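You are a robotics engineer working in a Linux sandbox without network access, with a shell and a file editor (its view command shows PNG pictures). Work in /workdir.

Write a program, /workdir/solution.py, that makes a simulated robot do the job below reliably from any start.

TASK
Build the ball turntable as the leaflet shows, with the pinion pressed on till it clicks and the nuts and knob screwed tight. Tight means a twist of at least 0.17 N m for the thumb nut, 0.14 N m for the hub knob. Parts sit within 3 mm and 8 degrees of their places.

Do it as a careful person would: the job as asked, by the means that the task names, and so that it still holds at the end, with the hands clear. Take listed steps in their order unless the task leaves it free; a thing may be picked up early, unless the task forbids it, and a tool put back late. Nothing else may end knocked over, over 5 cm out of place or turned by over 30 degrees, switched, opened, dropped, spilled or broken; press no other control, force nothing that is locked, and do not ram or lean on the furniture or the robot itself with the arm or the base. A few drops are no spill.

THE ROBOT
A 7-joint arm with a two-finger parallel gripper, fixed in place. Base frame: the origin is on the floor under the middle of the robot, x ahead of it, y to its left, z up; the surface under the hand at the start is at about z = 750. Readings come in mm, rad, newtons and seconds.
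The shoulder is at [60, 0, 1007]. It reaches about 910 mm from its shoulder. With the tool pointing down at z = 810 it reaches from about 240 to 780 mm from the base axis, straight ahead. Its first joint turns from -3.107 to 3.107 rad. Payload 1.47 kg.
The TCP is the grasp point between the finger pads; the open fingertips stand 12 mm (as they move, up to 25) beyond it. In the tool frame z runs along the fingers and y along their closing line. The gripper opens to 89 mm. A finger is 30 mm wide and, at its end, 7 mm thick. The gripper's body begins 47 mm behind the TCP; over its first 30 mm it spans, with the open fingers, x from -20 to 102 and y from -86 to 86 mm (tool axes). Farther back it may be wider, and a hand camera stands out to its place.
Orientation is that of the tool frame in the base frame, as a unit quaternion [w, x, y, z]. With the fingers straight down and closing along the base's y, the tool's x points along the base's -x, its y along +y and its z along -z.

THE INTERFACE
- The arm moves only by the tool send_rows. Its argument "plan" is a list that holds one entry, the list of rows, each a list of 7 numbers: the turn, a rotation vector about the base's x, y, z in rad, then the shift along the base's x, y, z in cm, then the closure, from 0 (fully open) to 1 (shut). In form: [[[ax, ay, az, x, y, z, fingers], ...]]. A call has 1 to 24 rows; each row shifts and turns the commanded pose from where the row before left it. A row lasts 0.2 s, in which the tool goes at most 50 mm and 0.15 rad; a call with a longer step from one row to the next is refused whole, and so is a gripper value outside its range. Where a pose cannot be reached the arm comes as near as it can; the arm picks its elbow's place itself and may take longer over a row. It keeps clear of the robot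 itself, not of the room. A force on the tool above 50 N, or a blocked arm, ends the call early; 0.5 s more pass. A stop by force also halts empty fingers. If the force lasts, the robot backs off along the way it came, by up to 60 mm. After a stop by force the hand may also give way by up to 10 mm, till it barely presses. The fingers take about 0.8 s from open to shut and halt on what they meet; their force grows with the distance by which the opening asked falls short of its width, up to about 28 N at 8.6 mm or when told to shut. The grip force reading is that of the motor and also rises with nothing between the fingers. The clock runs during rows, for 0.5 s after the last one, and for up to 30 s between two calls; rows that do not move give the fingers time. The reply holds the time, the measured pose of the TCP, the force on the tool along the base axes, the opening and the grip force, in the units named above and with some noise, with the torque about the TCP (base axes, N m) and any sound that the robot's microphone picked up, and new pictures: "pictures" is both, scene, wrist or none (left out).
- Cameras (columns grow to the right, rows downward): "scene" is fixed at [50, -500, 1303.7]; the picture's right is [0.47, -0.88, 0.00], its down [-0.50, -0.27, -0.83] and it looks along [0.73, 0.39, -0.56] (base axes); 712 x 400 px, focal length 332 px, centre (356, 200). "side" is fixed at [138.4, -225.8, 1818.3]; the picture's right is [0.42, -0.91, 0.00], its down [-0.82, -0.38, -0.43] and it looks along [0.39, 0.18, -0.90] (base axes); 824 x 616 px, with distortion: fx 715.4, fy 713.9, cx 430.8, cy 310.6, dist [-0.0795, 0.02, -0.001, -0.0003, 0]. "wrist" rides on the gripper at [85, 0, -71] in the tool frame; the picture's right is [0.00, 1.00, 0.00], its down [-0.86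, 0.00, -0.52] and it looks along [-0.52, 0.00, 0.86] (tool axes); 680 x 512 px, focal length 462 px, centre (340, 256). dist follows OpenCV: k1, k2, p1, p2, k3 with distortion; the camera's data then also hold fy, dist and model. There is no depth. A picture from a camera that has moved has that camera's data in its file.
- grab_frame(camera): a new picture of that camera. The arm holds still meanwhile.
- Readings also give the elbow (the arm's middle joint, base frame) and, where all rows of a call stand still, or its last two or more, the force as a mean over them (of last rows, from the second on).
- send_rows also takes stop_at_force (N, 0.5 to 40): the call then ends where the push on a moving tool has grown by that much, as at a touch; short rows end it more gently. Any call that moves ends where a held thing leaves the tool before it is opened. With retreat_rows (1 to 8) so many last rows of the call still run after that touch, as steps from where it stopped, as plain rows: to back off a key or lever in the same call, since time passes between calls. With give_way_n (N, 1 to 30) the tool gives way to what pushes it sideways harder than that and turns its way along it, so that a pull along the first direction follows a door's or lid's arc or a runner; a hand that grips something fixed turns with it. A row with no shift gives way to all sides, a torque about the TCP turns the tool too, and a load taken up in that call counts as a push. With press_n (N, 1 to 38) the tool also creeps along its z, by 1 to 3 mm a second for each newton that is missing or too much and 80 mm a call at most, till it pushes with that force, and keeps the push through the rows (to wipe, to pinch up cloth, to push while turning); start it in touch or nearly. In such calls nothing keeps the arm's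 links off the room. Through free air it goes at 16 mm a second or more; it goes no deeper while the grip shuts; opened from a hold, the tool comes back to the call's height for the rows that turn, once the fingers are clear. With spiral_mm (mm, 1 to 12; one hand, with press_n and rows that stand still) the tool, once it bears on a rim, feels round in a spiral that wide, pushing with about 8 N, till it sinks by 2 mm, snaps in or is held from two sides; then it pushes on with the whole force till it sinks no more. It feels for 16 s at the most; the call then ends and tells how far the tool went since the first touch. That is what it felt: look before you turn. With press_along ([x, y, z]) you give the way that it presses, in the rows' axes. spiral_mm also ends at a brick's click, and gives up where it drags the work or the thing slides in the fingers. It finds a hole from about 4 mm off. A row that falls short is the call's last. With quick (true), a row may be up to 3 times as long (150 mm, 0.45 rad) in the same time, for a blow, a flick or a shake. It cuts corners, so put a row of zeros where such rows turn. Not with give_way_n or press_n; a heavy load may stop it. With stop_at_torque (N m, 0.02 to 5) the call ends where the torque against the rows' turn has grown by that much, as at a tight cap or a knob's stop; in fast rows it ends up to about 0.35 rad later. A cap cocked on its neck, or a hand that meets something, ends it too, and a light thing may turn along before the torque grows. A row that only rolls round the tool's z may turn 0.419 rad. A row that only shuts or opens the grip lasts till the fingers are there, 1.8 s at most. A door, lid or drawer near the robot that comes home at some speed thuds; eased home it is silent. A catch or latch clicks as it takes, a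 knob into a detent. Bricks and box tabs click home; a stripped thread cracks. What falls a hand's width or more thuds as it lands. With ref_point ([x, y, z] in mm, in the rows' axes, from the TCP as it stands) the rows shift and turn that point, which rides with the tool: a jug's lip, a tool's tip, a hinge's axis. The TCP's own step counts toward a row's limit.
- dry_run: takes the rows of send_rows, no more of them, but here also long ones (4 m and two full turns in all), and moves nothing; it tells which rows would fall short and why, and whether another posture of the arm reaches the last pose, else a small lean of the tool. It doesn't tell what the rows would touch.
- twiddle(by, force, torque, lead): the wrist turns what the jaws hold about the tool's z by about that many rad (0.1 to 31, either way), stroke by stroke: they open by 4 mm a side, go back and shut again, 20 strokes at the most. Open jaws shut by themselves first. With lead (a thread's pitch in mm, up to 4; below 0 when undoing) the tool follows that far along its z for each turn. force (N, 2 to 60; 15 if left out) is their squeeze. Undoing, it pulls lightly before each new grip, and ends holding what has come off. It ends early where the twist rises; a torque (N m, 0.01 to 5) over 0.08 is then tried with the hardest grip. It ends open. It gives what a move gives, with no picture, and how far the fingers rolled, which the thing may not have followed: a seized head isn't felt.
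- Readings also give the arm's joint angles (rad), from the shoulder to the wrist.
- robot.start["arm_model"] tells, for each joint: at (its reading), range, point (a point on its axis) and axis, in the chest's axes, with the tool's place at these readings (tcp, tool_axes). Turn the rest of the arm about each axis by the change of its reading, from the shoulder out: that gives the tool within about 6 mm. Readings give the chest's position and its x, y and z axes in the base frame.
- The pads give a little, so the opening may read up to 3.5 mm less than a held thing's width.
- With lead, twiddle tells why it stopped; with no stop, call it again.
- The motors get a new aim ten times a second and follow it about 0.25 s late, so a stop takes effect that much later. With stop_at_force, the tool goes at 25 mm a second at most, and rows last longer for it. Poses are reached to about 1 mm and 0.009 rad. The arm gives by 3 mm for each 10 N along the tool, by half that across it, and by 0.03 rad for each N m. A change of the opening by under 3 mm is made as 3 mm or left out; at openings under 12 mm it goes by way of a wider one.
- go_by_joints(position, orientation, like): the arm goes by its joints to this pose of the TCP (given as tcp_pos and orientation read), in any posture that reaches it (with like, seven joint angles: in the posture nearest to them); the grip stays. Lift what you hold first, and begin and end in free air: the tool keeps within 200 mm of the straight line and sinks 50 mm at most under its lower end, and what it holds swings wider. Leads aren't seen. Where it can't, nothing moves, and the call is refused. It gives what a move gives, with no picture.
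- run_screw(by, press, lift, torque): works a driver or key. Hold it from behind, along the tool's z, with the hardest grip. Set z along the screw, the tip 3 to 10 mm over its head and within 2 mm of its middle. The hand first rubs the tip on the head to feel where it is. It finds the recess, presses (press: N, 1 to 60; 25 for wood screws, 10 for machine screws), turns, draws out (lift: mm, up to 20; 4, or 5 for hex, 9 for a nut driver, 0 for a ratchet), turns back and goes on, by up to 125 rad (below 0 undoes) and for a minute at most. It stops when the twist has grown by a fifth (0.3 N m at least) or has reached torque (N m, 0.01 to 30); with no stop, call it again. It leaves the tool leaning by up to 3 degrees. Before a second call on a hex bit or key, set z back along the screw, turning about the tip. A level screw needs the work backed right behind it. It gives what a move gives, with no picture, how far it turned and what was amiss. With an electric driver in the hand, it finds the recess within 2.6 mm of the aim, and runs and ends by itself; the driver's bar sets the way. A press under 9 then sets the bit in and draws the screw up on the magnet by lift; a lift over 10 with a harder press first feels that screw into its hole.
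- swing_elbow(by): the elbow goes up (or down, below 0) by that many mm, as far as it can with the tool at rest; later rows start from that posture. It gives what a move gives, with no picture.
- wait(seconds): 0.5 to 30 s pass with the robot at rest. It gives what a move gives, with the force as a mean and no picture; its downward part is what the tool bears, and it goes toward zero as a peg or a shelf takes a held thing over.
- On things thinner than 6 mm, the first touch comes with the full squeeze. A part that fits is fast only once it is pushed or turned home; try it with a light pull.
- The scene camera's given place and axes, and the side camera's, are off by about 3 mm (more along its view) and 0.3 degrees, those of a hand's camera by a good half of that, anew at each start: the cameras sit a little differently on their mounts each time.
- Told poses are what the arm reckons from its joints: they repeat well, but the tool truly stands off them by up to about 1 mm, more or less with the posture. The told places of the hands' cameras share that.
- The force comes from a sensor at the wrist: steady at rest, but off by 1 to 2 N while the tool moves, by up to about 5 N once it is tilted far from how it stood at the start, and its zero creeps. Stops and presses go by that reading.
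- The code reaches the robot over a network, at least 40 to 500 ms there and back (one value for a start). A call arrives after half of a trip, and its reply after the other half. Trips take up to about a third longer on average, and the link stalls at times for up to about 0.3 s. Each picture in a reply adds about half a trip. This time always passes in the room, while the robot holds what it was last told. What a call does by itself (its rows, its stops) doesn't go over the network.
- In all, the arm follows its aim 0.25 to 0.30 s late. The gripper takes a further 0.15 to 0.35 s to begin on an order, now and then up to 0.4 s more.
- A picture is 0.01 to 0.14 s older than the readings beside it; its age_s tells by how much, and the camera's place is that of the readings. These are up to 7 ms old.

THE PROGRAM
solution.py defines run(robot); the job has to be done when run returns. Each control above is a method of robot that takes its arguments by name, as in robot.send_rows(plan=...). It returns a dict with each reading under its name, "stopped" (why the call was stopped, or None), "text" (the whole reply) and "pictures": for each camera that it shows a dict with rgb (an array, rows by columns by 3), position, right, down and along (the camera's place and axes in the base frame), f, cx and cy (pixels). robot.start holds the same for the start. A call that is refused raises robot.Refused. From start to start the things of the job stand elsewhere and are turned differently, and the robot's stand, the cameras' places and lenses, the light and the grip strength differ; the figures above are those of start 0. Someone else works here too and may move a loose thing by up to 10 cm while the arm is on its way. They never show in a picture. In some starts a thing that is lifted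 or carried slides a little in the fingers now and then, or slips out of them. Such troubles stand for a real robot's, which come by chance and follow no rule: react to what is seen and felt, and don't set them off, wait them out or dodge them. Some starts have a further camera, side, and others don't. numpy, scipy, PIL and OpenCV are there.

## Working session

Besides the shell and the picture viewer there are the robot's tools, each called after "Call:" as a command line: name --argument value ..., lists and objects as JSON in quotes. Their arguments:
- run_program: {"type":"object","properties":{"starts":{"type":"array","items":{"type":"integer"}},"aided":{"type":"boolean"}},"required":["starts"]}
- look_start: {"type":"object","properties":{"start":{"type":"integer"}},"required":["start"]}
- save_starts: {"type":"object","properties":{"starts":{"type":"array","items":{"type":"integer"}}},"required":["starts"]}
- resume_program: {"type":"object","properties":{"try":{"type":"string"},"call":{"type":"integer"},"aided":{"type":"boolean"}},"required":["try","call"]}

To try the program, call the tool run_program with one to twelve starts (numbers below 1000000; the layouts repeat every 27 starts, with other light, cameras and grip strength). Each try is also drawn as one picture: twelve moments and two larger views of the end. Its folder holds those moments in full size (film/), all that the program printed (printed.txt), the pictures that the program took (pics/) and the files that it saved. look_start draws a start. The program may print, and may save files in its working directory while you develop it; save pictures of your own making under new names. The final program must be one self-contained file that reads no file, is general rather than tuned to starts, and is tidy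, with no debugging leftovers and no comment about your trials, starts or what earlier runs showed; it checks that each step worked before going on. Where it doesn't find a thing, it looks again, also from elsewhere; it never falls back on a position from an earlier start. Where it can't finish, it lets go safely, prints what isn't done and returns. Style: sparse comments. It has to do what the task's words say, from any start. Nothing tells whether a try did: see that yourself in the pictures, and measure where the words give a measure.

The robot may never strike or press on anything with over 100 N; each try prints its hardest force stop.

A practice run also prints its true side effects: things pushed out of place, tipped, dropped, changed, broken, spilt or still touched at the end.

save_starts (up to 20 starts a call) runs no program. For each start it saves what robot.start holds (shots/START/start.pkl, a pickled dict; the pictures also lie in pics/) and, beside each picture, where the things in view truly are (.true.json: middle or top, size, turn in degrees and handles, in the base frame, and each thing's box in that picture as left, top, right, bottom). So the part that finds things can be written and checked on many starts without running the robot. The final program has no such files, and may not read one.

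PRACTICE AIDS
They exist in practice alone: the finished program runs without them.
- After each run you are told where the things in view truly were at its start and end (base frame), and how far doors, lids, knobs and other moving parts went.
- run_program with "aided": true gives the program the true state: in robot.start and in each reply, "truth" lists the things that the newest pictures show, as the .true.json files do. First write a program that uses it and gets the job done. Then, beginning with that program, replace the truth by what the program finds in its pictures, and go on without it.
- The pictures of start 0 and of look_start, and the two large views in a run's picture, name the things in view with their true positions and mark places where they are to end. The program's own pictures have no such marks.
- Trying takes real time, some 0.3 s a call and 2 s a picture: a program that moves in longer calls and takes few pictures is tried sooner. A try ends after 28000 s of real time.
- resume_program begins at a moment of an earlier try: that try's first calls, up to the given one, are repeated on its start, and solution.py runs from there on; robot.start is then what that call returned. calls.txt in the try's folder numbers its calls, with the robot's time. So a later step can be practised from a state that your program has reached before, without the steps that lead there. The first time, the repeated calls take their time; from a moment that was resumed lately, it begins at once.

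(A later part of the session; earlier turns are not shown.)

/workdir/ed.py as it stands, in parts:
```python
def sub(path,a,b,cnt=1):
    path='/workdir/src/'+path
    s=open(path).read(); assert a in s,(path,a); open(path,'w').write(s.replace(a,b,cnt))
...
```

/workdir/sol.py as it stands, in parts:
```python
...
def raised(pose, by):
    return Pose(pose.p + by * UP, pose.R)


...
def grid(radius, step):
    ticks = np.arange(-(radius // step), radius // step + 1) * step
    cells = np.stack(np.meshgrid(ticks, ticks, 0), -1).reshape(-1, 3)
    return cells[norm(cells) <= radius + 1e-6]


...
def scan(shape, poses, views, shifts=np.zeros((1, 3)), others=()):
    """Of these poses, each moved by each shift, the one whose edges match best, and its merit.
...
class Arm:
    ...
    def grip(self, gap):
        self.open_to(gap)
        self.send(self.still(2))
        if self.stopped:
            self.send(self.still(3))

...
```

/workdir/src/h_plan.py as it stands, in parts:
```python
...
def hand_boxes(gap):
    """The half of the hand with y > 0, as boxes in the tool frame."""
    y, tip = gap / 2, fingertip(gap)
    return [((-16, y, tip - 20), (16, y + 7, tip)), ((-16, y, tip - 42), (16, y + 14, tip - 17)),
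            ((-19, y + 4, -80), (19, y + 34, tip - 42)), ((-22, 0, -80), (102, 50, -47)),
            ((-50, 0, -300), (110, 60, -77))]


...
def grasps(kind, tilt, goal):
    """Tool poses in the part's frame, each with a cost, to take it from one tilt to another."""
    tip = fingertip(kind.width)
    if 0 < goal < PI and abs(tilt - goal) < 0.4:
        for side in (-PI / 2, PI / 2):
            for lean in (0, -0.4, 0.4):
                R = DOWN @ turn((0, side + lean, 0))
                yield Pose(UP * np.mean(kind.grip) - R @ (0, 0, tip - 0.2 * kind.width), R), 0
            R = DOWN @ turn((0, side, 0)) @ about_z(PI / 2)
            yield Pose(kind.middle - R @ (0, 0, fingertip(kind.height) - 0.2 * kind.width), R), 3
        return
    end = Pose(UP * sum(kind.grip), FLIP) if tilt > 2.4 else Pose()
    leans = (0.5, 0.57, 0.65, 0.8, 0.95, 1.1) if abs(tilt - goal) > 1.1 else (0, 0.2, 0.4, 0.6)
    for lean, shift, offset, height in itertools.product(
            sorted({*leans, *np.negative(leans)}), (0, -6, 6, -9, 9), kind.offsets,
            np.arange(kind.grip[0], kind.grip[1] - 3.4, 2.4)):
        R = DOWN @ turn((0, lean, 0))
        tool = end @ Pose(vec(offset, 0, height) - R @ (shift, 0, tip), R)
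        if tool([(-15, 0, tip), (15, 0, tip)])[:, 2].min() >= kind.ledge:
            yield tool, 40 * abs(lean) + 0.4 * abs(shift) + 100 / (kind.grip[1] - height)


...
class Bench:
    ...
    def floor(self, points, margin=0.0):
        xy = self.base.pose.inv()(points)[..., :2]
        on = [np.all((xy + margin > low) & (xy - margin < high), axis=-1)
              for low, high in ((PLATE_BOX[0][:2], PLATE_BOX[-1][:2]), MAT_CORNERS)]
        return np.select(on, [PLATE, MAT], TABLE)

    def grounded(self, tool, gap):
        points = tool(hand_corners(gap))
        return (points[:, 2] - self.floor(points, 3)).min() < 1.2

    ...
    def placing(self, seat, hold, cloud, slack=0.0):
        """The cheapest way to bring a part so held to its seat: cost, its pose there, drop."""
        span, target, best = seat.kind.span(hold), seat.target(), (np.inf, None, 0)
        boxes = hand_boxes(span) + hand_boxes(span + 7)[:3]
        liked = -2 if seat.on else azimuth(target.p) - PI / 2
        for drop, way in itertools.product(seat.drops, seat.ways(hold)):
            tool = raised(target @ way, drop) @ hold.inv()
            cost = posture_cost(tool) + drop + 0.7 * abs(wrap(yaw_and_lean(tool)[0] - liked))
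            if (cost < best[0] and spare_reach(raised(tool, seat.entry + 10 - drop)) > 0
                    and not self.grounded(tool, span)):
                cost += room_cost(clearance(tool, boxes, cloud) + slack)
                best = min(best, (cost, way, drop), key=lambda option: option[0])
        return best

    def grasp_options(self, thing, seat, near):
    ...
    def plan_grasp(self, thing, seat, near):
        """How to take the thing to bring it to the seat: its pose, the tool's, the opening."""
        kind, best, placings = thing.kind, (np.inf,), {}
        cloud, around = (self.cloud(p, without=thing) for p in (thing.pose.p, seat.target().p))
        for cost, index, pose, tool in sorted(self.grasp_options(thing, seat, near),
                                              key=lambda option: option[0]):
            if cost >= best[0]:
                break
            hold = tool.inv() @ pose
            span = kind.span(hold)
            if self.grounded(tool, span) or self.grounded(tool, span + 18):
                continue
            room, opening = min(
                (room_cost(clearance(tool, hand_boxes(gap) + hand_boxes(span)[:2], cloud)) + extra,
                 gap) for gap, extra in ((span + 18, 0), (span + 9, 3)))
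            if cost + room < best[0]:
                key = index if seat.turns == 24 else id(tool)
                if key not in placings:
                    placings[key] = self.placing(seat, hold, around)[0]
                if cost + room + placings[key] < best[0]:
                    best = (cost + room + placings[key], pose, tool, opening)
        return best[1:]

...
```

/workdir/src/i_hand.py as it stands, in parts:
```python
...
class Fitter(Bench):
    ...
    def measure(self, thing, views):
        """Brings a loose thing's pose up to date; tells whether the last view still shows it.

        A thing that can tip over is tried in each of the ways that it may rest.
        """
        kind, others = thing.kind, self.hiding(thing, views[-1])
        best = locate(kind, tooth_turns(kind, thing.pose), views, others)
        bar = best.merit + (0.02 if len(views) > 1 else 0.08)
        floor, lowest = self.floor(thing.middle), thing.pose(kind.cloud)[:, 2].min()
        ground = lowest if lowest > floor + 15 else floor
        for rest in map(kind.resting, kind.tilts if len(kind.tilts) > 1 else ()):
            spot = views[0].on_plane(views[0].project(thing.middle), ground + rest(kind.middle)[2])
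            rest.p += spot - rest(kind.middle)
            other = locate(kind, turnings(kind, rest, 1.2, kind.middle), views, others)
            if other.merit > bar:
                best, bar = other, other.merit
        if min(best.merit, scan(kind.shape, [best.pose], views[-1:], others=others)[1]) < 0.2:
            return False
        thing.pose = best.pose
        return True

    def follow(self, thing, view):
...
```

```bash
cd /workdir && cat src/d_view.py src/e_fit.py src/f_arm.py src/g_find.py
```

```text
# --------------------------------------------------------------------- vision

def sample(image, uv):
    flat = np.ascontiguousarray(uv, np.float32).reshape(-1, 2)
    count = len(flat)
    grid = np.vstack([flat, np.zeros((1024 - count % 1024, 2), np.float32)]).reshape(-1, 1024, 2)
    out = cv2.remap(image, grid, None, cv2.INTER_LINEAR, borderMode=cv2.BORDER_REPLICATE)
    return out.reshape(grid.shape[0] * 1024, -1)[:count].reshape(uv.shape[:-1] + image.shape[2:])


def edge_field(rgb):
    """Each pixel's edge direction, as cosine and sine of twice its angle, faded where weak."""
    gx, gy = (cv2.Sobel(rgb, -1, *d, ksize=3) / 8 for d in ((1, 0), (0, 1)))
    field = np.dstack([(gx * gx - gy * gy).sum(axis=2), (2 * gx * gy).sum(axis=2)])
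    return field / (norm(field) + 8 * np.sqrt(norm(field)) + 1e-6)[..., None]


def doubled(normals):
    nx, ny = normals.T
    return np.c_[nx * nx - ny * ny, 2 * nx * ny]


def fingertip(gap):
    """How far the fingertips stand beyond the TCP."""
    return np.sqrt(55.0 ** 2 - (gap / 2 - 9) ** 2) - 29.5


class View:
    """A wrist picture together with the poses of camera and tool."""

    def __init__(self, reply, lens):
        picture = reply["pictures"]["wrist"]
        self.f, self.centre = picture["f"], vec(picture["cx"], picture["cy"]) - 0.5
        u, _, v = np.linalg.svd(np.array([picture[k] for k in ("right", "down", "along")]).T)
        self.tool = Pose(reply["tcp_pos"], u @ v @ LENS_AXES.T)
        self.gap = reply["finger_gap"]
        self.rgb = cv2.GaussianBlur(picture["rgb"].astype(np.float32), (0, 0), 0.7)
        self.size = vec(*self.rgb.shape[1::-1])
        self.hsv = cv2.cvtColor(self.rgb / 255, cv2.COLOR_RGB2HSV)
        self.hsv[..., 0] = (self.hsv[..., 0] + 60) % 360 - 60
        self.calibrate(lens)

    def calibrate(self, lens):
        self.camera = self.tool @ lens
        self.eye = self.camera.p
        self.free = np.ones(self.rgb.shape[:2], np.uint8)
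        tip = fingertip(self.gap) - 1.85
        for side in (-1, 1):
            corners = [(x * wide, side * (self.gap / 2 + y), tip - back) for x in (-1, 1)
                       for back, wide, thick in ((-0.5, 16, 7.6), (37, 16, 14), (53, 17, 34))
                       for y in (-0.3, thick)]
            self.blank(self.free, self.tool(corners))
        inner = cv2.erode(self.free, np.ones((3, 3), np.uint8), borderValue=0)
        self.field = edge_field(self.rgb) * inner[..., None]

    def blank(self, mask, corners):
        uv = np.clip(self.project(corners), -20000, 20000)
        cv2.fillConvexPoly(mask, cv2.convexHull(np.int32(uv.round())), 0)

    def coloured(self, colour):
        return np.max([cv2.inRange(self.hsv, vec(*a), vec(*b)) for a, b in colour], axis=0) // 255

    def project(self, points):
        q = (points - self.camera.p) @ self.camera.R
        return self.centre + self.f * q[..., :2] / np.maximum(q[..., 2:], 1e-3)

    def on_plane(self, uv, z):
        uv = np.asarray(uv, float)
        ray = np.concatenate([(uv - self.centre) / self.f, np.ones_like(uv[..., :1])], -1)
        ray = ray @ self.camera.R.T
        return self.eye + ray * ((z - self.eye[2]) / ray[..., 2:])

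    def shows(self, uv):
        inside = np.all((uv > 4) & (uv < self.size - 4), axis=-1)
        return inside & (sample(self.free, uv) > 0)

    def normals(self, points, tangents):
        along = unit(self.project(points + 0.1 * tangents) - self.project(points))
        return np.c_[-along[:, 1], along[:, 0]]

    def visible(self, shape, pose, others, most=1000):
        """The edge points of the shape (own frame) that nothing hides."""
        eye = pose.inv()(self.eye)
        points, tangents = shape.seen_from(eye)
        points, tangents = (a[::1 + len(a) // most] for a in (points, tangents))
        keep = self.shows(self.project(pose(points))) & ~shape.hides(points, eye, -0.25)
        for other, where in others:
            back = where.inv()
            keep[keep] = ~other.hides(back(pose(points[keep])), back(self.eye), 0.4)
        return points[keep], tangents[keep]

    def find_edges(self, uv, normals, reach):
        """Offset (pixels, along the normals) and strength of the best edge near each point."""
        s = np.arange(-np.ceil(reach) - 1.5, np.ceil(reach) + 1.6, 0.5)
        along = np.c_[normals[:, 1], -normals[:, 0]]
        line = uv[:, None] + s[:, None] * normals[:, None]
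        profile = sum(sample(self.rgb, line + k * along[:, None]) for k in (-1, 0, 1)) / 3
        slope, s = norm(profile[:, 2:] - profile[:, :-2]), s[1:-1]
        peak = (slope[:, 1:-1] >= slope[:, :-2]) & (slope[:, 1:-1] > slope[:, 2:])
        merit = peak * np.sqrt(slope[:, 1:-1]) * np.exp(-0.5 * (s[1:-1] / (0.7 * reach)) ** 2)
        k, row = merit.argmax(axis=1) + 1, np.arange(len(uv))
        a, b, c = slope[row, k - 1], slope[row, k], slope[row, k + 1]
        offset = s[k] + 0.25 * np.clip((a - c) / np.minimum(a - 2 * b + c, -1e-6), -1, 1)
        return offset, b * peak[row, k - 1]


def finger_edges(gap):
    shape, tip, y = Shape(), fingertip(gap) - 1.85, gap / 2 + 0.09
    for k in (-1, 1):
        shape.line((-11, k * y, tip - 0.11), (11, k * y, tip - 0.11), 1.5)
        shape.line((-14.74, k * y, tip - 3), (-14.74, k * y, tip - 22), 1.3)
        shape.line((15.83, k * (y + 6.88), tip - 2), (15.83, k * (y + 6.88), tip - 14), 0.9)
        shape.line((14.83, k * (y + 3), tip), (14.83, k * (y + 6), tip), 0.5)
    return shape


def lens_from_fingers(views):
    """The camera's true seat on the hand, from where the fingers show in its pictures."""
    view, shape = views[0], finger_edges(views[0].gap)
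    field = cv2.GaussianBlur(np.mean([edge_field(v.rgb) for v in views], axis=0), (0, 0), 1.5)
    shifts = np.vstack([grid(10, 0.8) + z * UP for z in np.arange(-13, 13, 0.8)])
    expected = doubled(view.normals(view.tool(shape.points), shape.tangents @ view.tool.R.T))
    seen = sample(field, view.project(view.tool(shape.points - shifts[:, None])))
    lens = Pose(LENS.p + shifts[(seen * expected).sum(axis=(1, 2)).argmax()], LENS.R)
    stiffness = 2 / np.square([1.5] * 3 + [0.002] * 3)
    for reach in (6, 4, 3, 2, 2):
        H = np.diag(stiffness)
        g = -stiffness * np.r_[lens.p - LENS.p, rotvec(lens.R @ LENS.R.T)]
        for view in views:
            shape = finger_edges(view.gap)
            points, shots = view.tool(shape.points), []
            for d in np.vstack([1e-3 * np.eye(6), np.zeros(6)]):
                view.camera = view.tool @ lens.nudged(d)
                shots.append(view.project(points))
            uv, normals = shots.pop(), view.normals(points, shape.tangents @ view.tool.R.T)
            offset, strength = view.find_edges(uv, normals, reach)
            J = ((np.array(shots) - uv) * normals).sum(axis=2).T / 1e-3
            weight = np.clip((strength - 5) / 30, 0, 1) / (1 + (offset / max(0.5, reach / 3)) ** 2)
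            weight *= (uv[:, 1] < view.size[1] - 5) / len(views)
            H, g = H + J.T @ (J * weight[:, None]), g + J.T @ (weight * offset)
        lens = lens.nudged(np.linalg.solve(H, g))
    return lens


Fit = collections.namedtuple("Fit", "pose support count")


def scan(shape, poses, views, shifts=np.zeros((1, 3)), others=()):
    """Of these poses, each moved by each shift, the one whose edges match best, and its merit.

    Edges along and across the part's main direction both have to match.
    """
    best = (poses[0], -1.0)
    for pose in poses:
        totals, counts = np.zeros((len(shifts), 2)), np.zeros(2)
        for view in views:
            points, tangents = view.visible(shape, pose, others, 200)
            if len(points):
                expected = doubled(view.normals(pose(points), tangents @ pose.R.T))
                seen = sample(view.field, view.project(pose(points) + shifts[:, None]))
                along = expected @ expected.mean(axis=0) > 0
                totals += (seen * expected).sum(axis=2) @ np.c_[along, ~along]
                counts += along.sum(), (~along).sum()
        merits = np.sort(totals / (counts + 5), axis=1) @ (0.7, 0.3)
        if merits.max() > best[1]:
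            best = (Pose(pose.p + shifts[merits.argmax()], pose.R), merits.max())
    return best


def fit(shape, prior, views, sigma, others=(), in_hand=False, reaches=(4, 3, 2, 1.5, 1.5)):
    """Least-squares pose from edges; sigma tells how far it may stray from the prior."""
    pose, stiffness = prior, 2.0 / np.square(sigma)
    for reach in reaches:
        stray = np.r_[pose.p - prior.p, rotvec(pose.R @ prior.R.T)]
        H, g, hits, count = np.diag(stiffness), -stiffness * stray, 0, 0
        for view in views:
            frame = view.tool if in_hand else Pose()
            where = frame @ pose
            points, tangents = view.visible(shape, where, others)
            if not len(points):
                continue
            uv = view.project(where(points))
            normals = view.normals(where(points), tangents @ where.R.T)
            offset, strength = view.find_edges(uv, normals, reach)
            J = np.array([((view.project((frame @ pose.nudged(d))(points)) - uv) * normals).sum(1)
                          for d in 1e-3 * np.eye(6)]).T / 1e-3
            weight = np.clip((strength - 2) / 12, 0, 1) / (1 + (offset / max(0.5, reach / 3)) ** 2)
            H, g = H + J.T @ (J * weight[:, None]), g + J.T @ (weight * offset)
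            hits, count = hits + np.sum((strength > 4) & (abs(offset) < 0.9)), count + len(points)
        pose = pose.nudged(np.linalg.solve(H, g))
    return Fit(pose, hits / max(count, 1), count)


# ------------------------------------------------------------------------ arm

SHOULDER = vec(60, 0, 1007)
OPEN = 88.9


def hand(p, yaw, lean=(0, 0, 0)):
    """Tool pose: fingers down, turned by yaw, then leant by a rotation vector."""
    return Pose(p, turn(lean) @ about_z(yaw) @ DOWN)


def yaw_and_lean(pose):
    axis = np.cross(UP, -pose.R[:, 2])
    lean = unit(axis) * np.arctan2(norm(axis), -pose.R[2, 2])
    return Pose(R=turn(-lean) @ pose.R @ DOWN).yaw, lean


def azimuth(p):
    return np.arctan2(p[1], p[0] - SHOULDER[0])


def wrist_point(pose, forearm=None):
    """Where the forearm ends, from the shoulder."""
    along = pose.R[:, 2]
    flange = pose.p - 247 * along - SHOULDER
    forearm = flange if forearm is None else forearm
    return flange - 76 * unit(forearm - (forearm @ along) * along)


def wrist_joints(pose):
    """The forearm's roll, the wrist's bend and the hand's roll, with the elbow up."""
    along, forearm = pose.R[:, 2], None
    for _ in range(3):
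        wrist = wrist_point(pose, forearm)
        reach, out = np.clip(norm(wrist), 60, 648), unit(wrist * (1, 1, 0))
        dip = (np.arccos((351 ** 2 + reach ** 2 - 298 ** 2) / (2 * 351 * reach)) + 0.22
               - np.arcsin(unit(wrist)[2]))
        forearm = np.cos(dip) * out - np.sin(dip) * UP
    side, under = vec(-out[1], out[0], 0), -np.sin(dip) * out - np.cos(dip) * UP
    x, y, z = forearm @ pose.R
    return np.arctan2(along @ side, along @ under), np.arctan2(np.hypot(x, y), z), np.arctan2(-y, x)


def spare_reach(pose):
    return 630 - norm(wrist_point(pose))


def within_reach(pose):
    while spare_reach(pose) < 0:
        pose = Pose(pose.p - 3 * unit((pose.p - SHOULDER) * (1, 1, 0)), pose.R)
    return pose


def between(start, goal, step):
    """Poses from after start up to goal, turning the way round that the wrist allows."""
    (yaw0, lean0), (yaw1, lean1) = yaw_and_lean(start), yaw_and_lean(goal)
    spin = wrap(yaw1 - yaw0)
    if abs(spin) > 0.3 or norm(goal.p - start.p) > 100:
        before, after = (azimuth(p.p) - sum(wrist_joints(p)[::2]) for p in (start, goal))
        spin += 2 * PI * round((after - before - spin) / (2 * PI))
    count = int(np.ceil(max(norm(goal.p - start.p) / step,
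                            (abs(spin) + norm(lean1 - lean0)) / 0.145, 1)))
    return [hand(start.p + t * (goal.p - start.p), yaw0 + t * spin, lean0 + t * (lean1 - lean0))
            for t in np.arange(1, count + 1) / count]


def camera_at(eye, target):
    """The tool pose that has the camera at eye, looking at target."""
    R = hand(eye, -PI / 2).R
    now, wanted = R @ LENS.R[:, 2], unit(vec(*target) - eye)
    axis = np.cross(now, wanted)
    R = turn(unit(axis) * np.arctan2(norm(axis), now @ wanted)) @ R
    return Pose(eye - R @ LENS.p, R)


class Arm:
    """Keeps track of the commanded pose, so that goals can be given outright."""

    def __init__(self, robot):
        self.robot = robot
        self.open_to(robot.start["finger_gap"])
        self.heard = ""
        self.note(robot.start)

    def note(self, reply, resync=True, arrived=True):
        self.reply = reply
        w, x, y, z = reply["orientation"]
        self.pose = Pose(reply["tcp_pos"], Rotation.from_quat([x, y, z, w]).as_matrix())
        self.gap = reply["finger_gap"]
        self.stopped = reply["stopped"] or ""
        self.heard += str(reply.get("heard") or "")
        if resync or self.stopped or arrived and norm(self.pose.p - self.aim.p) > 6:
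            self.aim = self.pose

    def send(self, rows, picture=False, **options):
        for k in range(0, len(rows), 24):
            plan = [[[float(v) for v in row] for row in rows[k:k + 24]]]
            last = k + 24 >= len(rows)
            if picture and last:
                options["pictures"] = "wrist"
            self.note(self.robot.send_rows(plan=plan, **options), "press_n" in options, last)
            if self.stopped:
                break
        return self.reply

    def still(self, count):
        return [[0, 0, 0, 0, 0, 0, self.closure]] * count

    def rows_to(self, goal, step):
        rows = []
        for pose in between(self.aim, goal, step):
            rows.append([*rotvec(pose.R @ self.aim.R.T), *(pose.p - self.aim.p) / 10, self.closure])
            self.aim = pose
        return rows

    def move(self, *goals, step=48.0, rest=0, **options):
        rows = [row for goal in goals for row in self.rows_to(goal, step)]
        return self.send(rows + self.still(rest), **options)

    def settle(self, goal, within):
        """The joints move in steps, so each fresh approach lands a little differently."""
        bias = np.zeros(3)
        for k in range(7):
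            aim = Pose(goal.p + bias, goal.R)
            self.move(*[raised(aim, 5 + k % 3)] * (k > 0), aim)
            miss = (goal.p - self.pose.p) * (1, 1, 0)
            if self.stopped or norm(miss) < within + 0.03 * k:
                break
            bias += 0.4 * miss

    def lower(self, by, step, force):
        """Straight down; tells whether a touch came first."""
        goal = raised(self.aim, self.pose.p[2] - by - self.aim.p[2])
        self.move(goal, step=step, stop_at_force=force)
        return bool(self.stopped)

    def press(self, force, rows, **options):
        self.send(self.still(rows), press_n=force, press_along=[0, 0, -1], **options)

    def open_to(self, gap):
        """Sets the opening for the rows to come."""
        self.closure = float(np.clip(1 - gap / OPEN, 0, 1))

    def grip(self, gap):
        self.open_to(gap)
        self.send(self.still(2))
        if self.stopped:
            self.send(self.still(3))

    def twiddle(self, **options):
        """Turns what the jaws hold, then rolls the open hand back from its joint's end."""
        self.note(self.robot.twiddle(**options))
        self.open_to(self.gap)
        why, wrist = self.stopped, self.reply["joint angles"][6]
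        self.send([[0, 0, 0.14 * np.sign(wrist), 0, 0, 0, self.closure]]
                  * int((abs(wrist) - 2.1) / 0.14))
        self.aim = Pose(self.aim.p, self.pose.R)
        return why

    @property
    def awry(self):
        """Whether the elbow has wandered aside or the wrist has folded over."""
        _, pitch, swing, _, roll, bend, _ = self.reply["joint angles"]
        return abs(swing) > 1.3 or abs(swing * pitch) > 0.6 or abs(roll) > 2.1 or bend < 0

    def straighten(self):
        """Rises, and takes up the posture with the elbow up."""
        self.aim = self.pose
        self.move(within_reach(raised(self.aim, max(1050 - self.aim.p[2], 0))), step=25)
        around = azimuth(self.aim.p)
        self.by_joints(hand(SHOULDER + about_z(around) @ (450, 0, 50), around - 2))

    def by_joints(self, goal):
        """Where the way is refused, the elbow is lifted first and poses near by are tried."""
        x, y, z, w = Rotation.from_matrix(goal.R).as_quat().tolist()
        for farther in (0, 0, -70, 70):
            aim = Pose(goal.p + farther * unit((goal.p - SHOULDER) * (1, 1, 0)), goal.R)
            like = vec(azimuth(aim.p), 0.2, 0, 1.7, *wrist_joints(aim))
            try:
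                return self.note(self.robot.go_by_joints(
                    position=aim.p.tolist(), orientation=[w, x, y, z], like=like.tolist()))
            except self.robot.Refused:
                self.note(self.robot.swing_elbow(by=300))


# ------------------------------------------------------------ finding the parts

WORKSPACE = (230, 860), (-580, 620)
# In the base's frame: the mat, and the corners of the leaflet, the bin and the wall's foot.
MAT_CORNERS = vec(-122, -358), vec(147, 320)
LEAFLET = [(x, y, z - 18) for y in (-270, 280) for x, z in ((155, 0), (300, 255), (330, 0))]
PLATE_BOX = list(itertools.product((-58, 58), (-102, 89), (-12, 8)))
BIN = list(itertools.product((-135, 185), (-640, -428), (-18, 64)))
WALL = list(itertools.product((-400, 420), (-850, -650), (-18,)))


def hiders(things, kind, pose):
    return [(t.kind.shape, t.pose) for t in things
            if norm((t.pose.p - pose.p)[:2]) < t.kind.radius + kind.radius + 60]


def overlap(a, b):
    small, large = sorted((a, b), key=lambda thing: thing.kind.radius)
    points = small.pose(small.kind.cloud[::5])
    return max(large.kind.shape.contains(large.pose.inv()(points + dz * UP), 1).mean()
               for dz in (-20, -10, 0, 10)) > 0.12


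def showing(views, point):
    return [view for view in views if view.shows(view.project(point[None]))[0]]


def colour_share(kind, pose, views, others):
    """How much of the part's upper side has its colour, against what is usual."""
    points = kind.cloud[::1 + len(kind.cloud) // 400]
    points = pose(points[~kind.shape.hides(points, 1e4 * pose.R[2], 0.2)])
    shares = [0.0]
    for view in views:
        seen = view.shows(view.project(points))
        for shape, where in others:
            seen &= ~shape.hides(where.inv()(points), where.inv()(view.eye), 0)
        if seen.mean() > 0.3:
            shares.append(sample(view.coloured(kind.colour), view.project(points[seen])).mean())
    return min(max(shares) / kind.share, 1.0)


def turnings(kind, pose, step, about):
    """The pose at all those turns about the vertical that show other edges."""
    repeats, reach = kind.repeats, kind.radius
    if 0.6 < pose.tilt < PI - 0.3:
        repeats, reach = 1 + kind.flips, max(kind.radius, kind.height / 2)
    count = int(np.ceil(2 * PI * reach / repeats / step / 1.5)) if repeats else 1
    return [pose.turned(about_z(2 * PI * k / count / max(repeats, 1)), about)
            for k in range(count)]


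def tooth_turns(kind, pose):
    steps = np.arange(4) * PI / 2 / kind.repeats if kind.shape.toothless else [0]
    return [pose @ spun(a) for a in steps]


def judged(kind, pose, views, others):
    edges = scan(kind.shape, [pose], views, others=others)[1]
    return Thing(kind, pose, edges * colour_share(kind, pose, views, others) ** 2)


def refine(kind, pose, views, others):
    """The thing as it fits best near this pose: resting level, unless it is plainly tilted."""
    def fitted(start, slack, handicap):
        sigma = (3, 3, 2, slack, slack, 0.1)
        pose = fit(kind.shape, start, views, sigma, others, reaches=(5, 4, 3, 2, 1.5, 1.5)).pose
        thing = judged(kind, pose, views, others)
        thing.merit -= handicap
        return thing

    rest = min(kind.tilts + (PI,) * kind.flips, key=lambda tilt: abs(tilt - pose.tilt))
    top = UP * kind.shape.points[:, 2].mean() if rest == 0 and kind is not BALL else kind.middle
    level = pose.turned(turn(unit(np.cross(UP, pose.R[:, 2])) * (rest - pose.tilt)), top)
    found = [fitted(level, 0.004, 0)]
    if kind is BALL or kind is TUBE and rest != PI / 2:
        return found[0]
    found.append(fitted(pose if abs(rest - pose.tilt) > 0.03 else found[0].pose, 0.1, 0.015))
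    enough = 0.7 if abs(found[-1].pose.tilt - rest) > 0.08 else 0.45
    if 0.05 < found[-1].merit < enough and rest in (0, PI) and kind.radius < 40:
        poses = [p.turned(turn(tilt * about_z(a)[0]), top) for p in tooth_turns(kind, level)
                 for tilt in (0.2, 0.4, 0.6) for a in np.arange(8) * PI / 4]
        tilted, _ = scan(kind.shape, poses, views[-1:], grid(4, 1), others)
        found.append(fitted(tilted, 0.1, 0.03))
    return max(found, key=lambda thing: thing.merit)


def locate(kind, poses, views, others):
    """The thing near one of these poses: found in the first view, then by its depth in all."""
    pose, _ = scan(kind.shape, poses, views[:1], grid(12, 0.75), others)
    if len(views) > 1:
        depths = np.arange(-7, 7.1)[:, None] * unit(views[0].eye - pose(kind.middle))
        shifts = np.vstack([grid(3.5, 0.7) + depth for depth in depths])
        pose, _ = scan(kind.shape, tooth_turns(kind, pose), views, shifts, others)
    thing = refine(kind, pose, views, others)
    if kind is MOTOR:
        thing.pose = facing(thing.pose, views)
    if kind in (NUT, KNOB) and thing.pose.tilt > 2.4:  # only its collar tells that it's inverted
        collar = scan(kind.shape.under, [thing.pose], views, grid(0.7, 0.35))[1]
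        thing.merit *= np.clip(collar / 0.13, 0, 2)
    return thing


def facing(motor, views):
    """The motor's pose turned so that its connector is where the pictures show one."""
    def evidence(pose, view):
        shown = len(view.visible(CONNECTOR, pose, body)[0]) / len(CONNECTOR.points)
        return scan(CONNECTOR, [pose], [view], grid(1, 0.5), body)[1] - 0.25 * shown

    body = [(Shape().box((-21, -21, 0), (21, 21, 23)), motor)]
    poses = [motor @ spun(k * PI / 2) for k in range(4)]
    return max(poses, key=lambda pose: sum(evidence(pose, view) for view in views))


def glimpses(kind, tilt, view, ground, ignored):
    """Rough poses resting at that height, with merits, from a top-down warp of the picture."""
    step = np.clip(kind.radius / 12, 1.5 if kind.repeats else 1, 3)
    blurred = kind.shape.toothless
    rest, shape = kind.resting(0 if blurred else tilt), blurred or kind.shape
    points, tangents = shape.seen_from(1e4 * rest.R[2])
    shown = ~shape.hides(points, 1e4 * rest.R[2], -0.25)
    level = np.percentile(rest(points[shown])[:, 2], 55, method="nearest")
    shown &= abs(rest(points)[:, 2] - level) < 8

    corners = view.on_plane(view.size * [(0, 0), (0, 1), (1, 0), (1, 1)], ground + level)
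    xs, ys = (np.arange(max(corners[:, k].min(), low), min(corners[:, k].max(), high), step)
              for k, (low, high) in enumerate(WORKSPACE))
    uv = view.project(np.stack(np.meshgrid(xs, ys, ground + level), -1)[:, :, 0])
    usable = cv2.erode(view.free, np.ones((5, 5), np.uint8), borderValue=0)
    for hull in ignored:
        view.blank(usable, hull)
    usable = np.float32(sample(usable, uv))
    blur = (step - 0.95) * view.f / (view.eye[2] - ground)
    field = edge_field(sample(cv2.GaussianBlur(view.rgb, (0, 0), blur), uv)) * usable[..., None]
    tint = usable * sample(view.coloured(kind.colour), uv)
    tint = cv2.GaussianBlur(tint, (0, 0), 0.4 * min(kind.radius, 30) / step)

    poses = [rest] if blurred else turnings(kind, rest, step, kind.middle)
    half, merits = int(max(kind.radius, kind.height) / step) + 2, []
    for pose in poses:
        kernel = np.zeros((2, 2 * half + 1, 2 * half + 1), np.float32)
        col, row = np.int32(np.round(pose(points[shown])[:, :2] / step + half)).T
        expected = -doubled(unit((tangents[shown] @ pose.R.T)[:, :2])) / shown.sum()
        for k in (0, 1):
            np.add.at(kernel[k], (row, col), expected[:, k])
        merits.append(sum(cv2.filter2D(field[..., k], -1, kernel[k], borderType=cv2.BORDER_CONSTANT)
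                          for k in (0, 1)))
    merit = np.max(merits, axis=0) * np.minimum(tint / kind.share, 1)
    merit *= np.hypot(*np.meshgrid(xs - SHOULDER[0], ys)) < 840
    peaks = (merit > 0.12) & (merit == cv2.dilate(merit, np.ones((9, 9), np.uint8)))
    for row, col in zip(*np.nonzero(peaks)):
        pose = kind.resting(tilt) if blurred else poses[np.argmax([m[row, col] for m in merits])]
        spot = vec(xs[col], ys[row], ground + level)
        yield merit[row, col], Pose(pose.p + spot - level * UP, pose.R), spot, view


def candidates(kind, views, floor, known=(), ignored=(), most=7, tipped=False):
    """Things of this kind that the views may show resting on the floor, the likeliest first."""
    found, ground = [], max(floor(SHOULDER), MAT)
    for tilt in kind.tilts if tipped or kind is TUBE else (0,):
        rough = [g for view in views for g in glimpses(kind, tilt, view, ground, ignored)]
        spots = []
        for merit, pose, spot, view in sorted(rough, key=lambda glimpse: -glimpse[0]):
            if len(spots) == most or any(norm(spot - s) < 0.5 * kind.radius + 9 for s in spots):
                continue
            spots.append(spot)
            ray = (view.eye - spot) / (view.eye - spot)[2]
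            pose = Pose(pose.p + (floor(spot) - ground) * ray, pose.R)
            others = hiders(known, kind, pose)
            poses, reach = tooth_turns(kind, pose), 3
            if tilt and kind.shape.toothless:
                poses, reach = turnings(kind, pose, 1.5, kind.middle), 10
            pose, _ = scan(kind.shape, poses, [view], grid(reach, 1), others)
            seen = [v for v in showing(views, spot) if v is not view] + [view]
            if len(seen) > 1:
                pose, _ = scan(kind.shape, [pose], seen, np.arange(-7.5, 14, 1.5)[:, None] * ray,
                               others)
            thing = refine(kind, pose, seen, others)
            if kind.shape.toothless and not tilt:  # teeth blur from afar
                thing.merit = max(thing.merit, merit - 0.42)
            sunk = floor(thing.pose.p) - thing.pose(kind.cloud)[:, 2].min()
            thing.merit *= 1 - np.clip((sunk - 8) / 6, 0, 0.7)
            found.append(thing)
    return sorted(found, key=lambda thing: -thing.merit)
```

```bash
cd /workdir && cat ed.py rp.py mk.sh devtail.py t10.py tr.sh chk.py mkres.py; ls
```

```text
def sub(path,a,b,cnt=1):
    path='/workdir/src/'+path
    s=open(path).read(); assert a in s,(path,a); open(path,'w').write(s.replace(a,b,cnt))
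def cut(path,a,b,new):
    path='/workdir/src/'+path
    s=open(path).read(); i=s.index(a); j=s.index(b,i) if b else len(s); open(path,'w').write(s[:i]+new+s[j:])
import sys,pickle; sys.path.insert(0,'/workdir')
import sol
from sol import *
import dv
from devrun import readlog
from montage import mont
np.set_printoptions(suppress=True,linewidth=200,precision=2)
KINDS={k.name:k for k in vars(sol).values() if isinstance(k,Kind)}
def P(po): return f'{po.p.round(1)} t{np.degrees(rotvec(leaning(po.R[:,2]*np.sign(po.R[2,2]+1e-9))))[:2].round(1)} y{np.degrees(po.yaw if po.R[2,2]>0 else Pose(R=po.R@DOWN).yaw):.1f}'+(' INV' if po.R[2,2]<-.1 else '')
class Run:
    def __init__(s,run,start):
        s.dir=f'/workdir/runs/{run}_start{start}'
        s.raw={d['n']:d for d in pickle.load(open(s.dir+'/log.pkl','rb'))}
        s.states=pickle.load(open(s.dir+'/states.pkl','rb'))
        s.lens=Pose(*s.states[-1]['lens'])
    def view(s,n):
        d=s.raw[n]; w=d['pictures']['wrist']
        if 'png' in w: w['rgb']=cv2.imdecode(w.pop('png'),1)[:,:,::-1].copy()
        return dv.mkview(d,s.lens)
    def bench(s,n,what=None):
        """state last recorded at or before call n (not a trouble state)"""
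        st=[x for x in s.states if x['n']<=n and not x['what'].startswith('trouble') and (what is None or x['what']==what)][-1]
        b=Fitter.__new__(Fitter); Bench.__init__(b); b.lens=s.lens; b.doubts=[]
        for name,p,R,placed,merit in st['things']:
            t=Thing(KINDS[name],Pose(p,R),merit); t.placed=placed; b.things.append(t)
        for seat in b.seats:
            c=[t for t in b.things if t.placed and t.kind is seat.kind and not any(x.thing is t for x in b.seats)]
            if c and (not seat.on or seat.on.thing):
                t=min(c,key=lambda t:norm(t.pose.p-seat.target().p)) if seat.on else c[0]
                if not seat.on or norm(t.pose.p-seat.target().p)<10: seat.thing=t
        if st['held'] is not None: b.held=b.things[st['held']]; b.hold=Pose(*st['hold'])
        return b
def crop(v,p,half=30,size=300,items=(),text=''):
    uv=v.project(np.array(p,float)[None])[0]; s=v.f/((p-v.eye)@v.camera.R[:,2]); h=half*s; k=size/2/h
    M=np.array([[k,0,size/2-k*uv[0]],[0,k,size/2-k*uv[1]]])
    im=cv2.warpAffine(v.raw[:,:,::-1].copy(),M,(size,size),flags=cv2.INTER_CUBIC)
    for j,(sh,po) in enumerate(items):
        Pn,_=v.visible(sh,po)
        for u in v.project(po(Pn))@M[:,:2].T+M[:,2]: cv2.circle(im,(int(u[0]*16),int(u[1]*16)),14,[(255,0,255),(0,255,0),(255,255,0)][j%3],-1,cv2.LINE_AA,4)
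    cv2.putText(im,text,(3,14),0,.45,(0,0,255),1)
    return im
def nearest(b,kind,p): return min([t for t in b.things if t.kind is kind],key=lambda t:norm(t.middle[:2]-p[:2]))
cd /workdir; sh build.sh; if [ "$1" = pure ]; then cp sol.py solution.py; else cat sol.py devtail.py $1 > solution.py; fi; python3 -c "import solution"; wc -l sol.py


# ======== DEV TAIL ========
import sys,pickle,time,traceback
np.set_printoptions(suppress=True,linewidth=200,precision=1)
def log(*a): open('log.txt','a').write(' '.join(str(x) for x in a)+'\n')
def P(po): return f'{po.p} t{np.degrees(rotvec(leaning(po.R[:,2]*np.sign(po.R[2,2]+1e-9))))[:2]} y{np.degrees(po.yaw if po.R[2,2]>0 else Pose(R=po.R@DOWN).yaw):.1f}'+(' INV' if po.R[2,2]<-.1 else '')
class Rec:
    def __init__(s,robot): s.r=robot; s.start=robot.start; s.Refused=robot.Refused; s.n=0; s.log=[]
    def __getattr__(s,name):
        f=getattr(s.r,name)
        def g(**k):
            s.n+=1; rep=f(**k); s.last=rep
            o=' '.join(f'{a[:7]}={b}' for a,b in k.items() if a not in('plan','position','orientation','like','press_along','pictures'))
            ex=' '.join(f'{a}={rep[a]}' for a in ('heard','fingers rolled','the tool went since the first touch') if a in rep)
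            st=str(rep['stopped'] or '').replace('the force on the tool changed by as much as was asked','force').split('; the commanded')[0].replace('stopped in ','')
            log(f"  #{s.n}",name.replace('send_rows',''),len(k['plan'][0]) if 'plan' in k else '',o,'pic' if 'pictures' in k else '',f"t={rep['time']:.0f}",np.array(rep['tcp_pos']),'F',np.array(rep['ft_force']),'gap',rep['finger_gap'],'STOP '+st[:170] if st else '',ex)
            if rep.get('pictures') and 'wrist' in rep['pictures']:
                d={a:b for a,b in rep.items() if a!='pictures'}
                w=dict(rep['pictures']['wrist']); w['png']=cv2.imencode('.png',w.pop('rgb')[:,:,::-1])[1]
                d['pictures']={'wrist':w}; d['n']=s.n; s.log.append(d)
            return rep
        return g
CALLS=[]
def pk(t): return (t.kind.name,t.pose.p,t.pose.R,t.placed,t.merit)
def state(b,what): CALLS.append(dict(n=b.arm.robot.n,what=what,lens=(b.lens.p,b.lens.R),things=[pk(t) for t in b.things],held=b.things.index(b.held) if b.held else None,hold=(b.hold.p,b.hold.R) if b.held else None))
def wrapm(name,after=None,before=None):
    f=getattr(Fitter,name)
    def g(s,*a,**k):
        if before: before(s,*a,**k)
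        t0=time.process_time()
        try: r=f(s,*a,**k)
        except Trouble as e:
            if not getattr(e,'seen',0): e.seen=1; log('TROUBLE in',name,e); state(s,'trouble '+name)
            raise
        if after: after(s,r,*a,**k)
        state(s,name); return r
    setattr(Fitter,name,g)
LAST=[None]; _locate=locate
def locate(*a):
    LAST.append(_locate(*a)); return LAST[-1]
wrapm('measure',lambda s,r,t,*a:log('    meas' if r else '    MISS',t.kind.name,P(LAST[0].pose if not r else t.pose),f'tilt {t.pose.tilt:.2f} m',*[f'{x.merit:.2f}' for x in LAST]),lambda *a:LAST.clear())
wrapm('follow',lambda s,r,t,*a:log('    follow',t.kind.name,P(r.pose),f'sup {r.support:.2f} n {r.count}'))
wrapm('measure_hold',lambda s,r,v:r and log('    hold',r.pose.p,f'sup {r.support:.2f} n {r.count}','world',P(v.tool@r.pose)))
wrapm('at_seat',lambda s,r,seat,v:log('    at_seat',r.kind.name,r.pose.p-seat.target().p,P(r.pose),f'm {r.merit:.2f}'))
wrapm('list_parts',lambda s,r,*a,**k:log('LIST','; '.join(f"{t.kind.name[-6:]} {t.middle.round().astype(int)} t{np.degrees(t.pose.tilt):.0f} m{t.merit:.2f}" for t in s.things if not t.placed)))
wrapm('line_up',lambda s,r,seat:log(f'    lined up, height {r[0]:.1f} drop',r[1],'tool',P(s.arm.pose)))
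wrapm('height_over',lambda s,r,seat:log(f'    height {r:.1f}'))
wrapm('plan_grasp',lambda s,r,t,seat,*a:log('    plan',P(r[1]),r[2],'' if seat.on else f'spare {seat.at} {seat.tilt:.2f}') if r else log('    NO PLAN'))
wrapm('complete',lambda s,r,seat:log('DONE',seat.kind.name,f't={s.arm.reply["time"]:.0f} cpu={time.process_time():.0f}'),lambda s,seat:log('==',seat.kind.name))
for nm in ('approach','take','pick','go','slide_on','start_thread','tighten','lay_on','find_at','choose','bring','fit_part','check_grip'): wrapm(nm)
_run=run
def run(robot):
    robot=Rec(robot)
    try: _run(robot)
    except Exception: log(traceback.format_exc()); print('CRASH',traceback.format_exc()[-600:])
    pickle.dump(robot.log,open('log.pkl','wb')); pickle.dump(CALLS,open('states.pkl','wb'))

wrapm('note_stray',lambda s,r,k,v:log('    STRAY',[P(t.pose) for t in s.things if t.merit==1.0 and not t.placed]))
from t9 import *
import collections
bad=0
for c in CASES:
    if not eval(sys.argv[1]): continue
    b,vs,kind=load(c); b.held=None
    # start from the wrong (upright) guess for tipped, as after a survey
    t=Thing(kind,Pose(c["p"]-kind.middle),0); res=[]
    for n in (1,2):
        ok=b.measure(t,vs[:n]); res.append((ok,round(t.pose.tilt,2)))
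    good=ok and abs(t.pose.tilt-c['t'])<0.35
    s=''
    if c['t']:
        b.things.append(t); seat=next(x for x in b.seats if x.kind is kind)
        for x in b.seats[1:]:
            if x.kind in(MOTOR,PLATTER): x.thing=Thing(x.kind,x.target(),0)
        t0=time.time()
        try:
            stop,pose,tool,op=b.plan(t,seat,vs[-1].tool); h=tool.inv()@pose
            s=f"{'seat' if stop is seat else stop.tilt} lean {np.arccos(-tool.R[2,2]):.2f} rel {np.arccos(abs(h.R[2,2])):.2f} hold {h.p.round(1)} {time.time()-t0:.1f}s"
        except Trouble: s='NO PLAN'
    if c['t'] or not good or abs(res[0][1]-c['t'])>.35: print(c['run'],c['s'],c['ns'],c['name'],round(c['t'],2),res,'' if good else 'BAD',s,flush=True)
# usage: tr.sh run start [before] [after] [nth]
f=runs/$1_start$2/log.txt
n=$(grep -n TROUBLE $f | sed -n "${5:-1}p" | cut -d: -f1)
a=$((n-${3:-8})); [ $a -lt 1 ] && a=1
echo "--- start $2"; sed -n "${a},$((n+${4:-0}))p" $f | cut -c1-${W:-200}
import sys,re,glob
for d in sorted(sum((glob.glob(f'runs/{p}_start*') for p in sys.argv[1:]),[])):
    L=open(d+'/log.txt').read().split('\n'); sec={}; cur=None
    for l in L:
        if l.startswith('=='): cur=[]; sec.setdefault(l[3:],[]).append(cur)
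        elif cur is not None: cur.append(l)
    def last(c,pat): 
        m=[l for l in c if pat in l]; return m[-1] if m else ''
    o=[d[5:]]
    p=sec['pinion'][0]; o.append('snap' if any('snap' in l for l in p) else 'NOSNAP'); o.append(re.search(r'\[.*?\]',last(p,'at_seat')).group(0))
    for k in sec['thumb nut']+sec['knob']:
        tw=last(k,'twiddle'); o.append(('T' if 'torque asked' in tw else 'NOT')+str(sum('twiddle' in l for l in k))+' z'+re.search(r'\[.*?([-\d.]+)\s*\]',last(k,'at_seat')).group(1))
    H=set(re.findall(r'heard=(.*?)(?: fingers| the tool|$)','\n'.join(L),re.M))
    F=max(max(abs(float(x)) for x in m.split()) for m in re.findall(r' F \[(.*?)\]','\n'.join(L)))
    print(*o,'Fmax',F,'byj',sum('go_by' in l for l in L),'sw',sum('swing' in l for l in L),H)
# usage: mkres.py RUN START CALL  -> x_res.py, which takes up the state known at that call
from rp import *
import base64
r=Run(sys.argv[1],sys.argv[2]); b=r.bench(int(sys.argv[3]))
st=dict(lens=(b.lens.p,b.lens.R),things=[(t.kind.name,t.pose.p,t.pose.R,t.placed,t.merit) for t in b.things if t is not b.held],seats=[[t for t in b.things if t is not b.held].index(s.thing) if s.thing else None for s in b.seats])
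print(st['seats'],b.held)
open('x_res.py','w').write('''
import base64
ST=pickle.loads(base64.b64decode(%r))
_init=Fitter.__init__; _complete=Fitter.complete
def init(s,robot):
    _init(s,robot); s.lens=Pose(*ST['lens']); s.surveys=1
    K={k.name:k for k in globals().values() if isinstance(k,Kind)}
    for name,p,R,placed,merit in ST['things']:
        t=Thing(K[name],Pose(p,R),merit); t.placed=placed; s.things.append(t)
    for seat,i in zip(s.seats,ST['seats']):
        if i is not None: seat.thing=s.things[i]; seat.tried=True; seat.skip=True
def complete(s,seat):
    if getattr(seat,'skip',False): seat.skip=False; return
    return _complete(s,seat)
Fitter.__init__=init; Fitter.complete=complete
''' % base64.b64encode(pickle.dumps(st)))
__pycache__
build.sh
calib2.py
calib_dev.py
chk.py
det_dev.py
devrun.py
devtail.py
devx.py
dims.py
dv.py
e.py
ed.py
fing_dev.py
lens.pkl
lib0.py
lint.py
mk.sh
mkres.py
montage.py
o1.txt
o2.txt
pics
rp.py
runs
shots
show.sh
sol.py
sol_old.py
sol_prev.py
solution.py
src
src_old
src_v1
src_v2
src_v3
src_v4
st1.py
start0
t1.py
t10.py
t2.py
t3.py
t4.py
t5.pkl
t5.py
t6.py
t7.py
t8.pkl
t8.py
t9.py
t_pin.py
tr.sh
v.py
x_drop.py
x_res.py
x_scr.py
x_t.py
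```

```bash
cd /workdir && cp -r src src_v5 && cat > e.py <<'EOF'
from ed import *
sub('h_plan.py',"np.arange(kind.grip[0], kind.grip[1] - 3.4, 2.4)):","np.linspace(kind.grip[0], kind.grip[1] - 2.5, 6)):")
sub('h_plan.py',"""            ((-19, y + 4, -80), (19, y + 34, tip - 42)), ((-22, 0, -80), (102, 50, -47)),
            ((-50, 0, -300), (110, 60, -77))]""","""            ((-19, y + 4, -80), (19, y + 34, tip - 42)),
            ((-19, y + 4, -80), (19, y + 44, tip - 60)),
            ((-22, 0, -80), (102, 50, -47)), ((-50, 0, -300), (110, 60, -77))]""")
sub('h_plan.py',"hand_boxes(span + 7)[:3]","hand_boxes(span + 7)[:4]")
sub('h_plan.py',"""        for cost, index, pose, tool in sorted(self.grasp_options(thing, seat, near),""","""        sunk = np.clip(self.floor(thing.middle) - thing.pose(kind.cloud)[:, 2].min(), 0, 1.5)
        for cost, index, pose, tool in sorted(self.grasp_options(thing, seat, near),""")
sub('h_plan.py',"""            if self.grounded(tool, span) or self.grounded(tool, span + 18):
""","""            if any(self.grounded(raised(tool, sunk), gap) for gap in (span, span + 18)):
""")
sub('i_hand.py',"""        if min(best.merit, scan(kind.shape, [best.pose], views[-1:], others=others)[1]) < 0.2:
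            return False
        thing.pose = best.pose
        return True
""","""        pose, merit = scan(kind.shape, [best.pose], views[-1:], grid(1.5, 0.5), others)
        if min(best.merit, merit) < 0.2:
            return False
        thing.pose = best.pose
        return True
""")
EOF
python3 e.py && sh mk.sh && grep -n "pinion" -A40 runs/028_start134/log.txt | grep -n -E "meas|MISS|plan|TROUBLE" | head -30; sed -n 1,45p runs/028_start130/log.txt | cut -c1-190
```

```text
1679 sol.py
5:14-    meas bearing [566.1 316.  761.8] t[0. 0.] y-0.0 tilt 0.00 m 0.79
6:15-    plan [566.1 316.  786.6] t[0. 0.] y-90.0 INV 39.8 
8:17-    meas bearing [567.1 315.8 763.4] t[-0. -0.] y-0.0 tilt 0.00 m 0.71
9:18-    plan [567.  315.8 788.3] t[-0. -0.] y-90.0 INV 39.8 
34:43-    meas motor [466.9 405.1 755.3] t[0. 0.] y-25.7 tilt 0.00 m 0.59
35:44-    plan [466.9 405.1 791.4] t[0. 0.] y-115.7 INV 59.9 
37:46-    meas motor [468.1 404.4 755.9] t[-0.1 -0.1] y-25.9 tilt 0.00 m 0.35
38:47-    plan [468.  404.4 792. ] t[-0.1 -0.1] y-115.9 INV 59.9 
45:106:    meas pinion [373.9 287.2 749.6] t[-0.  0.] y18.8 tilt 0.00 m 0.76 0.76 0.11
46:107-    plan [368.9 294.6 778.9] t[-0.  0.] y-56.2 INV 38 
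48:109:    MISS pinion [374.  286.9 753.5] t[-0. -0.] y18.7 tilt 0.00 m 0.41 0.40 0.09
49:110-TROUBLE in approach it isn't where it was seen
57:118:    meas pinion [373.8 287.3 749.2] t[-0. -0.] y18.9 tilt 0.00 m 0.76 0.76 0.10
58:119-    plan [368.8 294.8 778.6] t[-0. -0.] y-56.1 INV 38 
60:121:    MISS pinion [373.9 287.3 750. ] t[ 0. -0.] y19.1 tilt 0.00 m 0.45 0.40 0.03
61:122-TROUBLE in approach it isn't where it was seen
71:132:    meas pinion [374.  287.7 749.7] t[-0.  0.] y18.6 tilt 0.00 m 0.03 0.41 0.06
72:133-    plan [369.  295.2 776.7] t[-0.  0.] y-56.4 INV 38 
74:135:    MISS pinion [374.  287.7 749.5] t[ 0. -0.] y18.7 tilt 0.00 m 0.43 0.39 0.04
75:136-TROUBLE in approach it isn't where it was seen
99:160:    meas pinion [373.8 287.5 749.7] t[0.2 0.2] y18.8 tilt 0.01 m 0.69 0.71 0.09
100:161-    plan [368.9 294.9 779.1] t[0.2 0.2] y-56.2 INV 38 
102:163:    MISS pinion [373.8 287.5 749.5] t[ 0. -0.] y18.8 tilt 0.01 m 0.42 0.36 0.04
103:164-TROUBLE in approach it isn't where it was seen
111:172:    meas pinion [374.  287.5 749.7] t[-0.  0.] y18.9 tilt 0.00 m 0.60 0.60 0.09
112:173-    plan [369.  295.  776.7] t[-0.  0.] y-56.1 INV 38 
114:175:    meas pinion [374.6 287.9 749.4] t[-0.  0.] y18.2 tilt 0.00 m 0.43 0.52 0.07
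115:176-    plan [369.6 295.5 778.8] t[-0.  0.] y-56.8 INV 38 
146:207-    meas big gear [656.5 259.  754.3] t[-0.2 -0.1] y0.6 tilt 0.00 m 0.76
147:208-    plan [656.4 259.2 798.8] t[-0.2 -0.1] y-89.4 INV 37.8 
== base
  #1  2   t=1 [ 409.9  213.9 1059.7] F [-0.1  0.1  0.1] gap 88.8  
  #2 go_by_joints    t=3 [ 527.9  317.9 1070.6] F [0.3 0.6 0. ] gap 88.8  
  #3  3  pic t=5 [ 528.5  318.8 1070.6] F [ 0.3  0.5 -0.1] gap 88.8  
  #4  6  pic t=7 [ 528.3  164.1 1073.9] F [ 0.3  0.4 -0.3] gap 88.8  
  #5  6  pic t=10 [ 528.1    9.3 1081.6] F [ 0.3  0.2 -0.2] gap 88.8  
  #6  6  pic t=12 [ 527.6 -141.6 1090.9] F [0.2 0.2 0.1] gap 88.8  
  #7  5  pic t=14 [ 526.9 -276.6 1100.1] F [ 0.   0.1 -0.2] gap 88.8  
  #8  11  pic t=22 [580.3   7.6 908.5] F [ 0.1 -0.1 -0.1] gap 88.8  
LIST earing [567 216 767] t0 m0.86; ball [ 487 -117  777] t0 m0.81; ball [ 511 -333  774] t0 m0.80; bridge [538 156 766] t0 m0.80; mb nut [681 -24 764] t0 m0.79; mb nut [682  31 761] t0 m0.7
DONE base t=22 cpu=24
== bearing
  #9  9  pic t=43 [567.3 166.6 834.9] F [0.2 0.2 0. ] gap 88.8  
    meas bearing [567.2 215.9 763.4] t[-0.  0.] y0.0 tilt 0.00 m 0.81
    plan [567.2 215.9 788.3] t[-0.  0.] y-90.0 INV 39.8 
  #10  8  pic t=49 [567.1 216.2 806.7] F [ 0.3 -0.1 -0.1] gap 40.0  
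    meas bearing [567.2 215.9 764.2] t[ 0. -0.] y0.1 tilt 0.00 m 0.79
    plan [567.2 215.9 789. ] t[ 0. -0.] y-89.9 INV 39.8 
  #11  1   t=53 [567.1 216.2 807.9] F [0.2 0.1 0.1] gap 40.0  
  #12  2 stop_at=6  t=54 [567.5 216.3 789.3] F [ 0.3 -0.1 -0.2] gap 40.0  
  #13  2   t=56 [567.4 216.3 789.4] F [ 0.2 -0.1  0. ] gap 22.0  
  #14  2 stop_at=15  t=57 [567.3 216.2 799.4] F [ 0.  -0.6 -0.3] gap 22.0  
  #15  3  pic t=59 [567.2 216.2 814.2] F [ 0.1 -0.1 -0.1] gap 22.0  
    hold [-0.9  0.  25.4] sup 0.90 n 135 world [567.2 215.4 788.7] t[0.2 0.1] y-0.1
  #16  21  pic t=64 [580.1 -58.  913.5] F [ 0.  -0.3  0.1] gap 0.0 STOP row 19: the held thing left the tool 
  #17  4   t=66 [580.  -58.  913.3] F [ 0.1 -0.1 -0.1] gap 0.0  
TROUBLE in check_grip it slipped out of the fingers
  #18  8  pic t=68 [ 554.4 -103.1  866.8] F [ 0.3  0.1 -0.3] gap 88.8  
  #19  19  pic t=73 [589.5 -65.4 882.3] F [-0.1  0.  -0.2] gap 88.8  
    at_seat bearing [ 0.7  1.9 -2.1] [580.6 -57.2 793.3] t[ 0. -0.] y0.2 m 0.00
    STRAY ['[539.4 -90.8 767.8] t[ 0. -0.] y0.0']
  #20  19  pic t=80 [ 514.8 -134.3  839. ] F [ 0.2 -0.1 -0.2] gap 88.8  
    meas bearing [539.5 -90.7 767.3] t[-0.  0.] y0.1 tilt 0.00 m 0.81
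    NO PLAN
    NO PLAN
TROUBLE in approach there is no way to take it
  #21  6  pic t=83 [ 554.  -102.4  866.4] F [ 0.1  0.2 -0.3] gap 88.8  
  #22  19  pic t=88 [588.9 -65.3 882.1] F [ 0.2 -0.2  0. ] gap 88.8  
    at_seat bearing [ 0.6  2.2 -1.7] [580.6 -57.  793.6] t[ 0. -0.] y0.2 m 0.00
    STRAY ['[539.5 -90.8 768. ] t[ 0. -0.] y0.1']
  #23  19  pic t=95 [ 514.  -134.3  838.8] F [ 0.3  0.1 -0.2] gap 88.8  
    meas bearing [539.5 -90.8 767.1] t[-0.  0.] y0.1 tilt 0.00 m 0.80
    NO PLAN
    NO PLAN
TROUBLE in approach there is no way to take it
```

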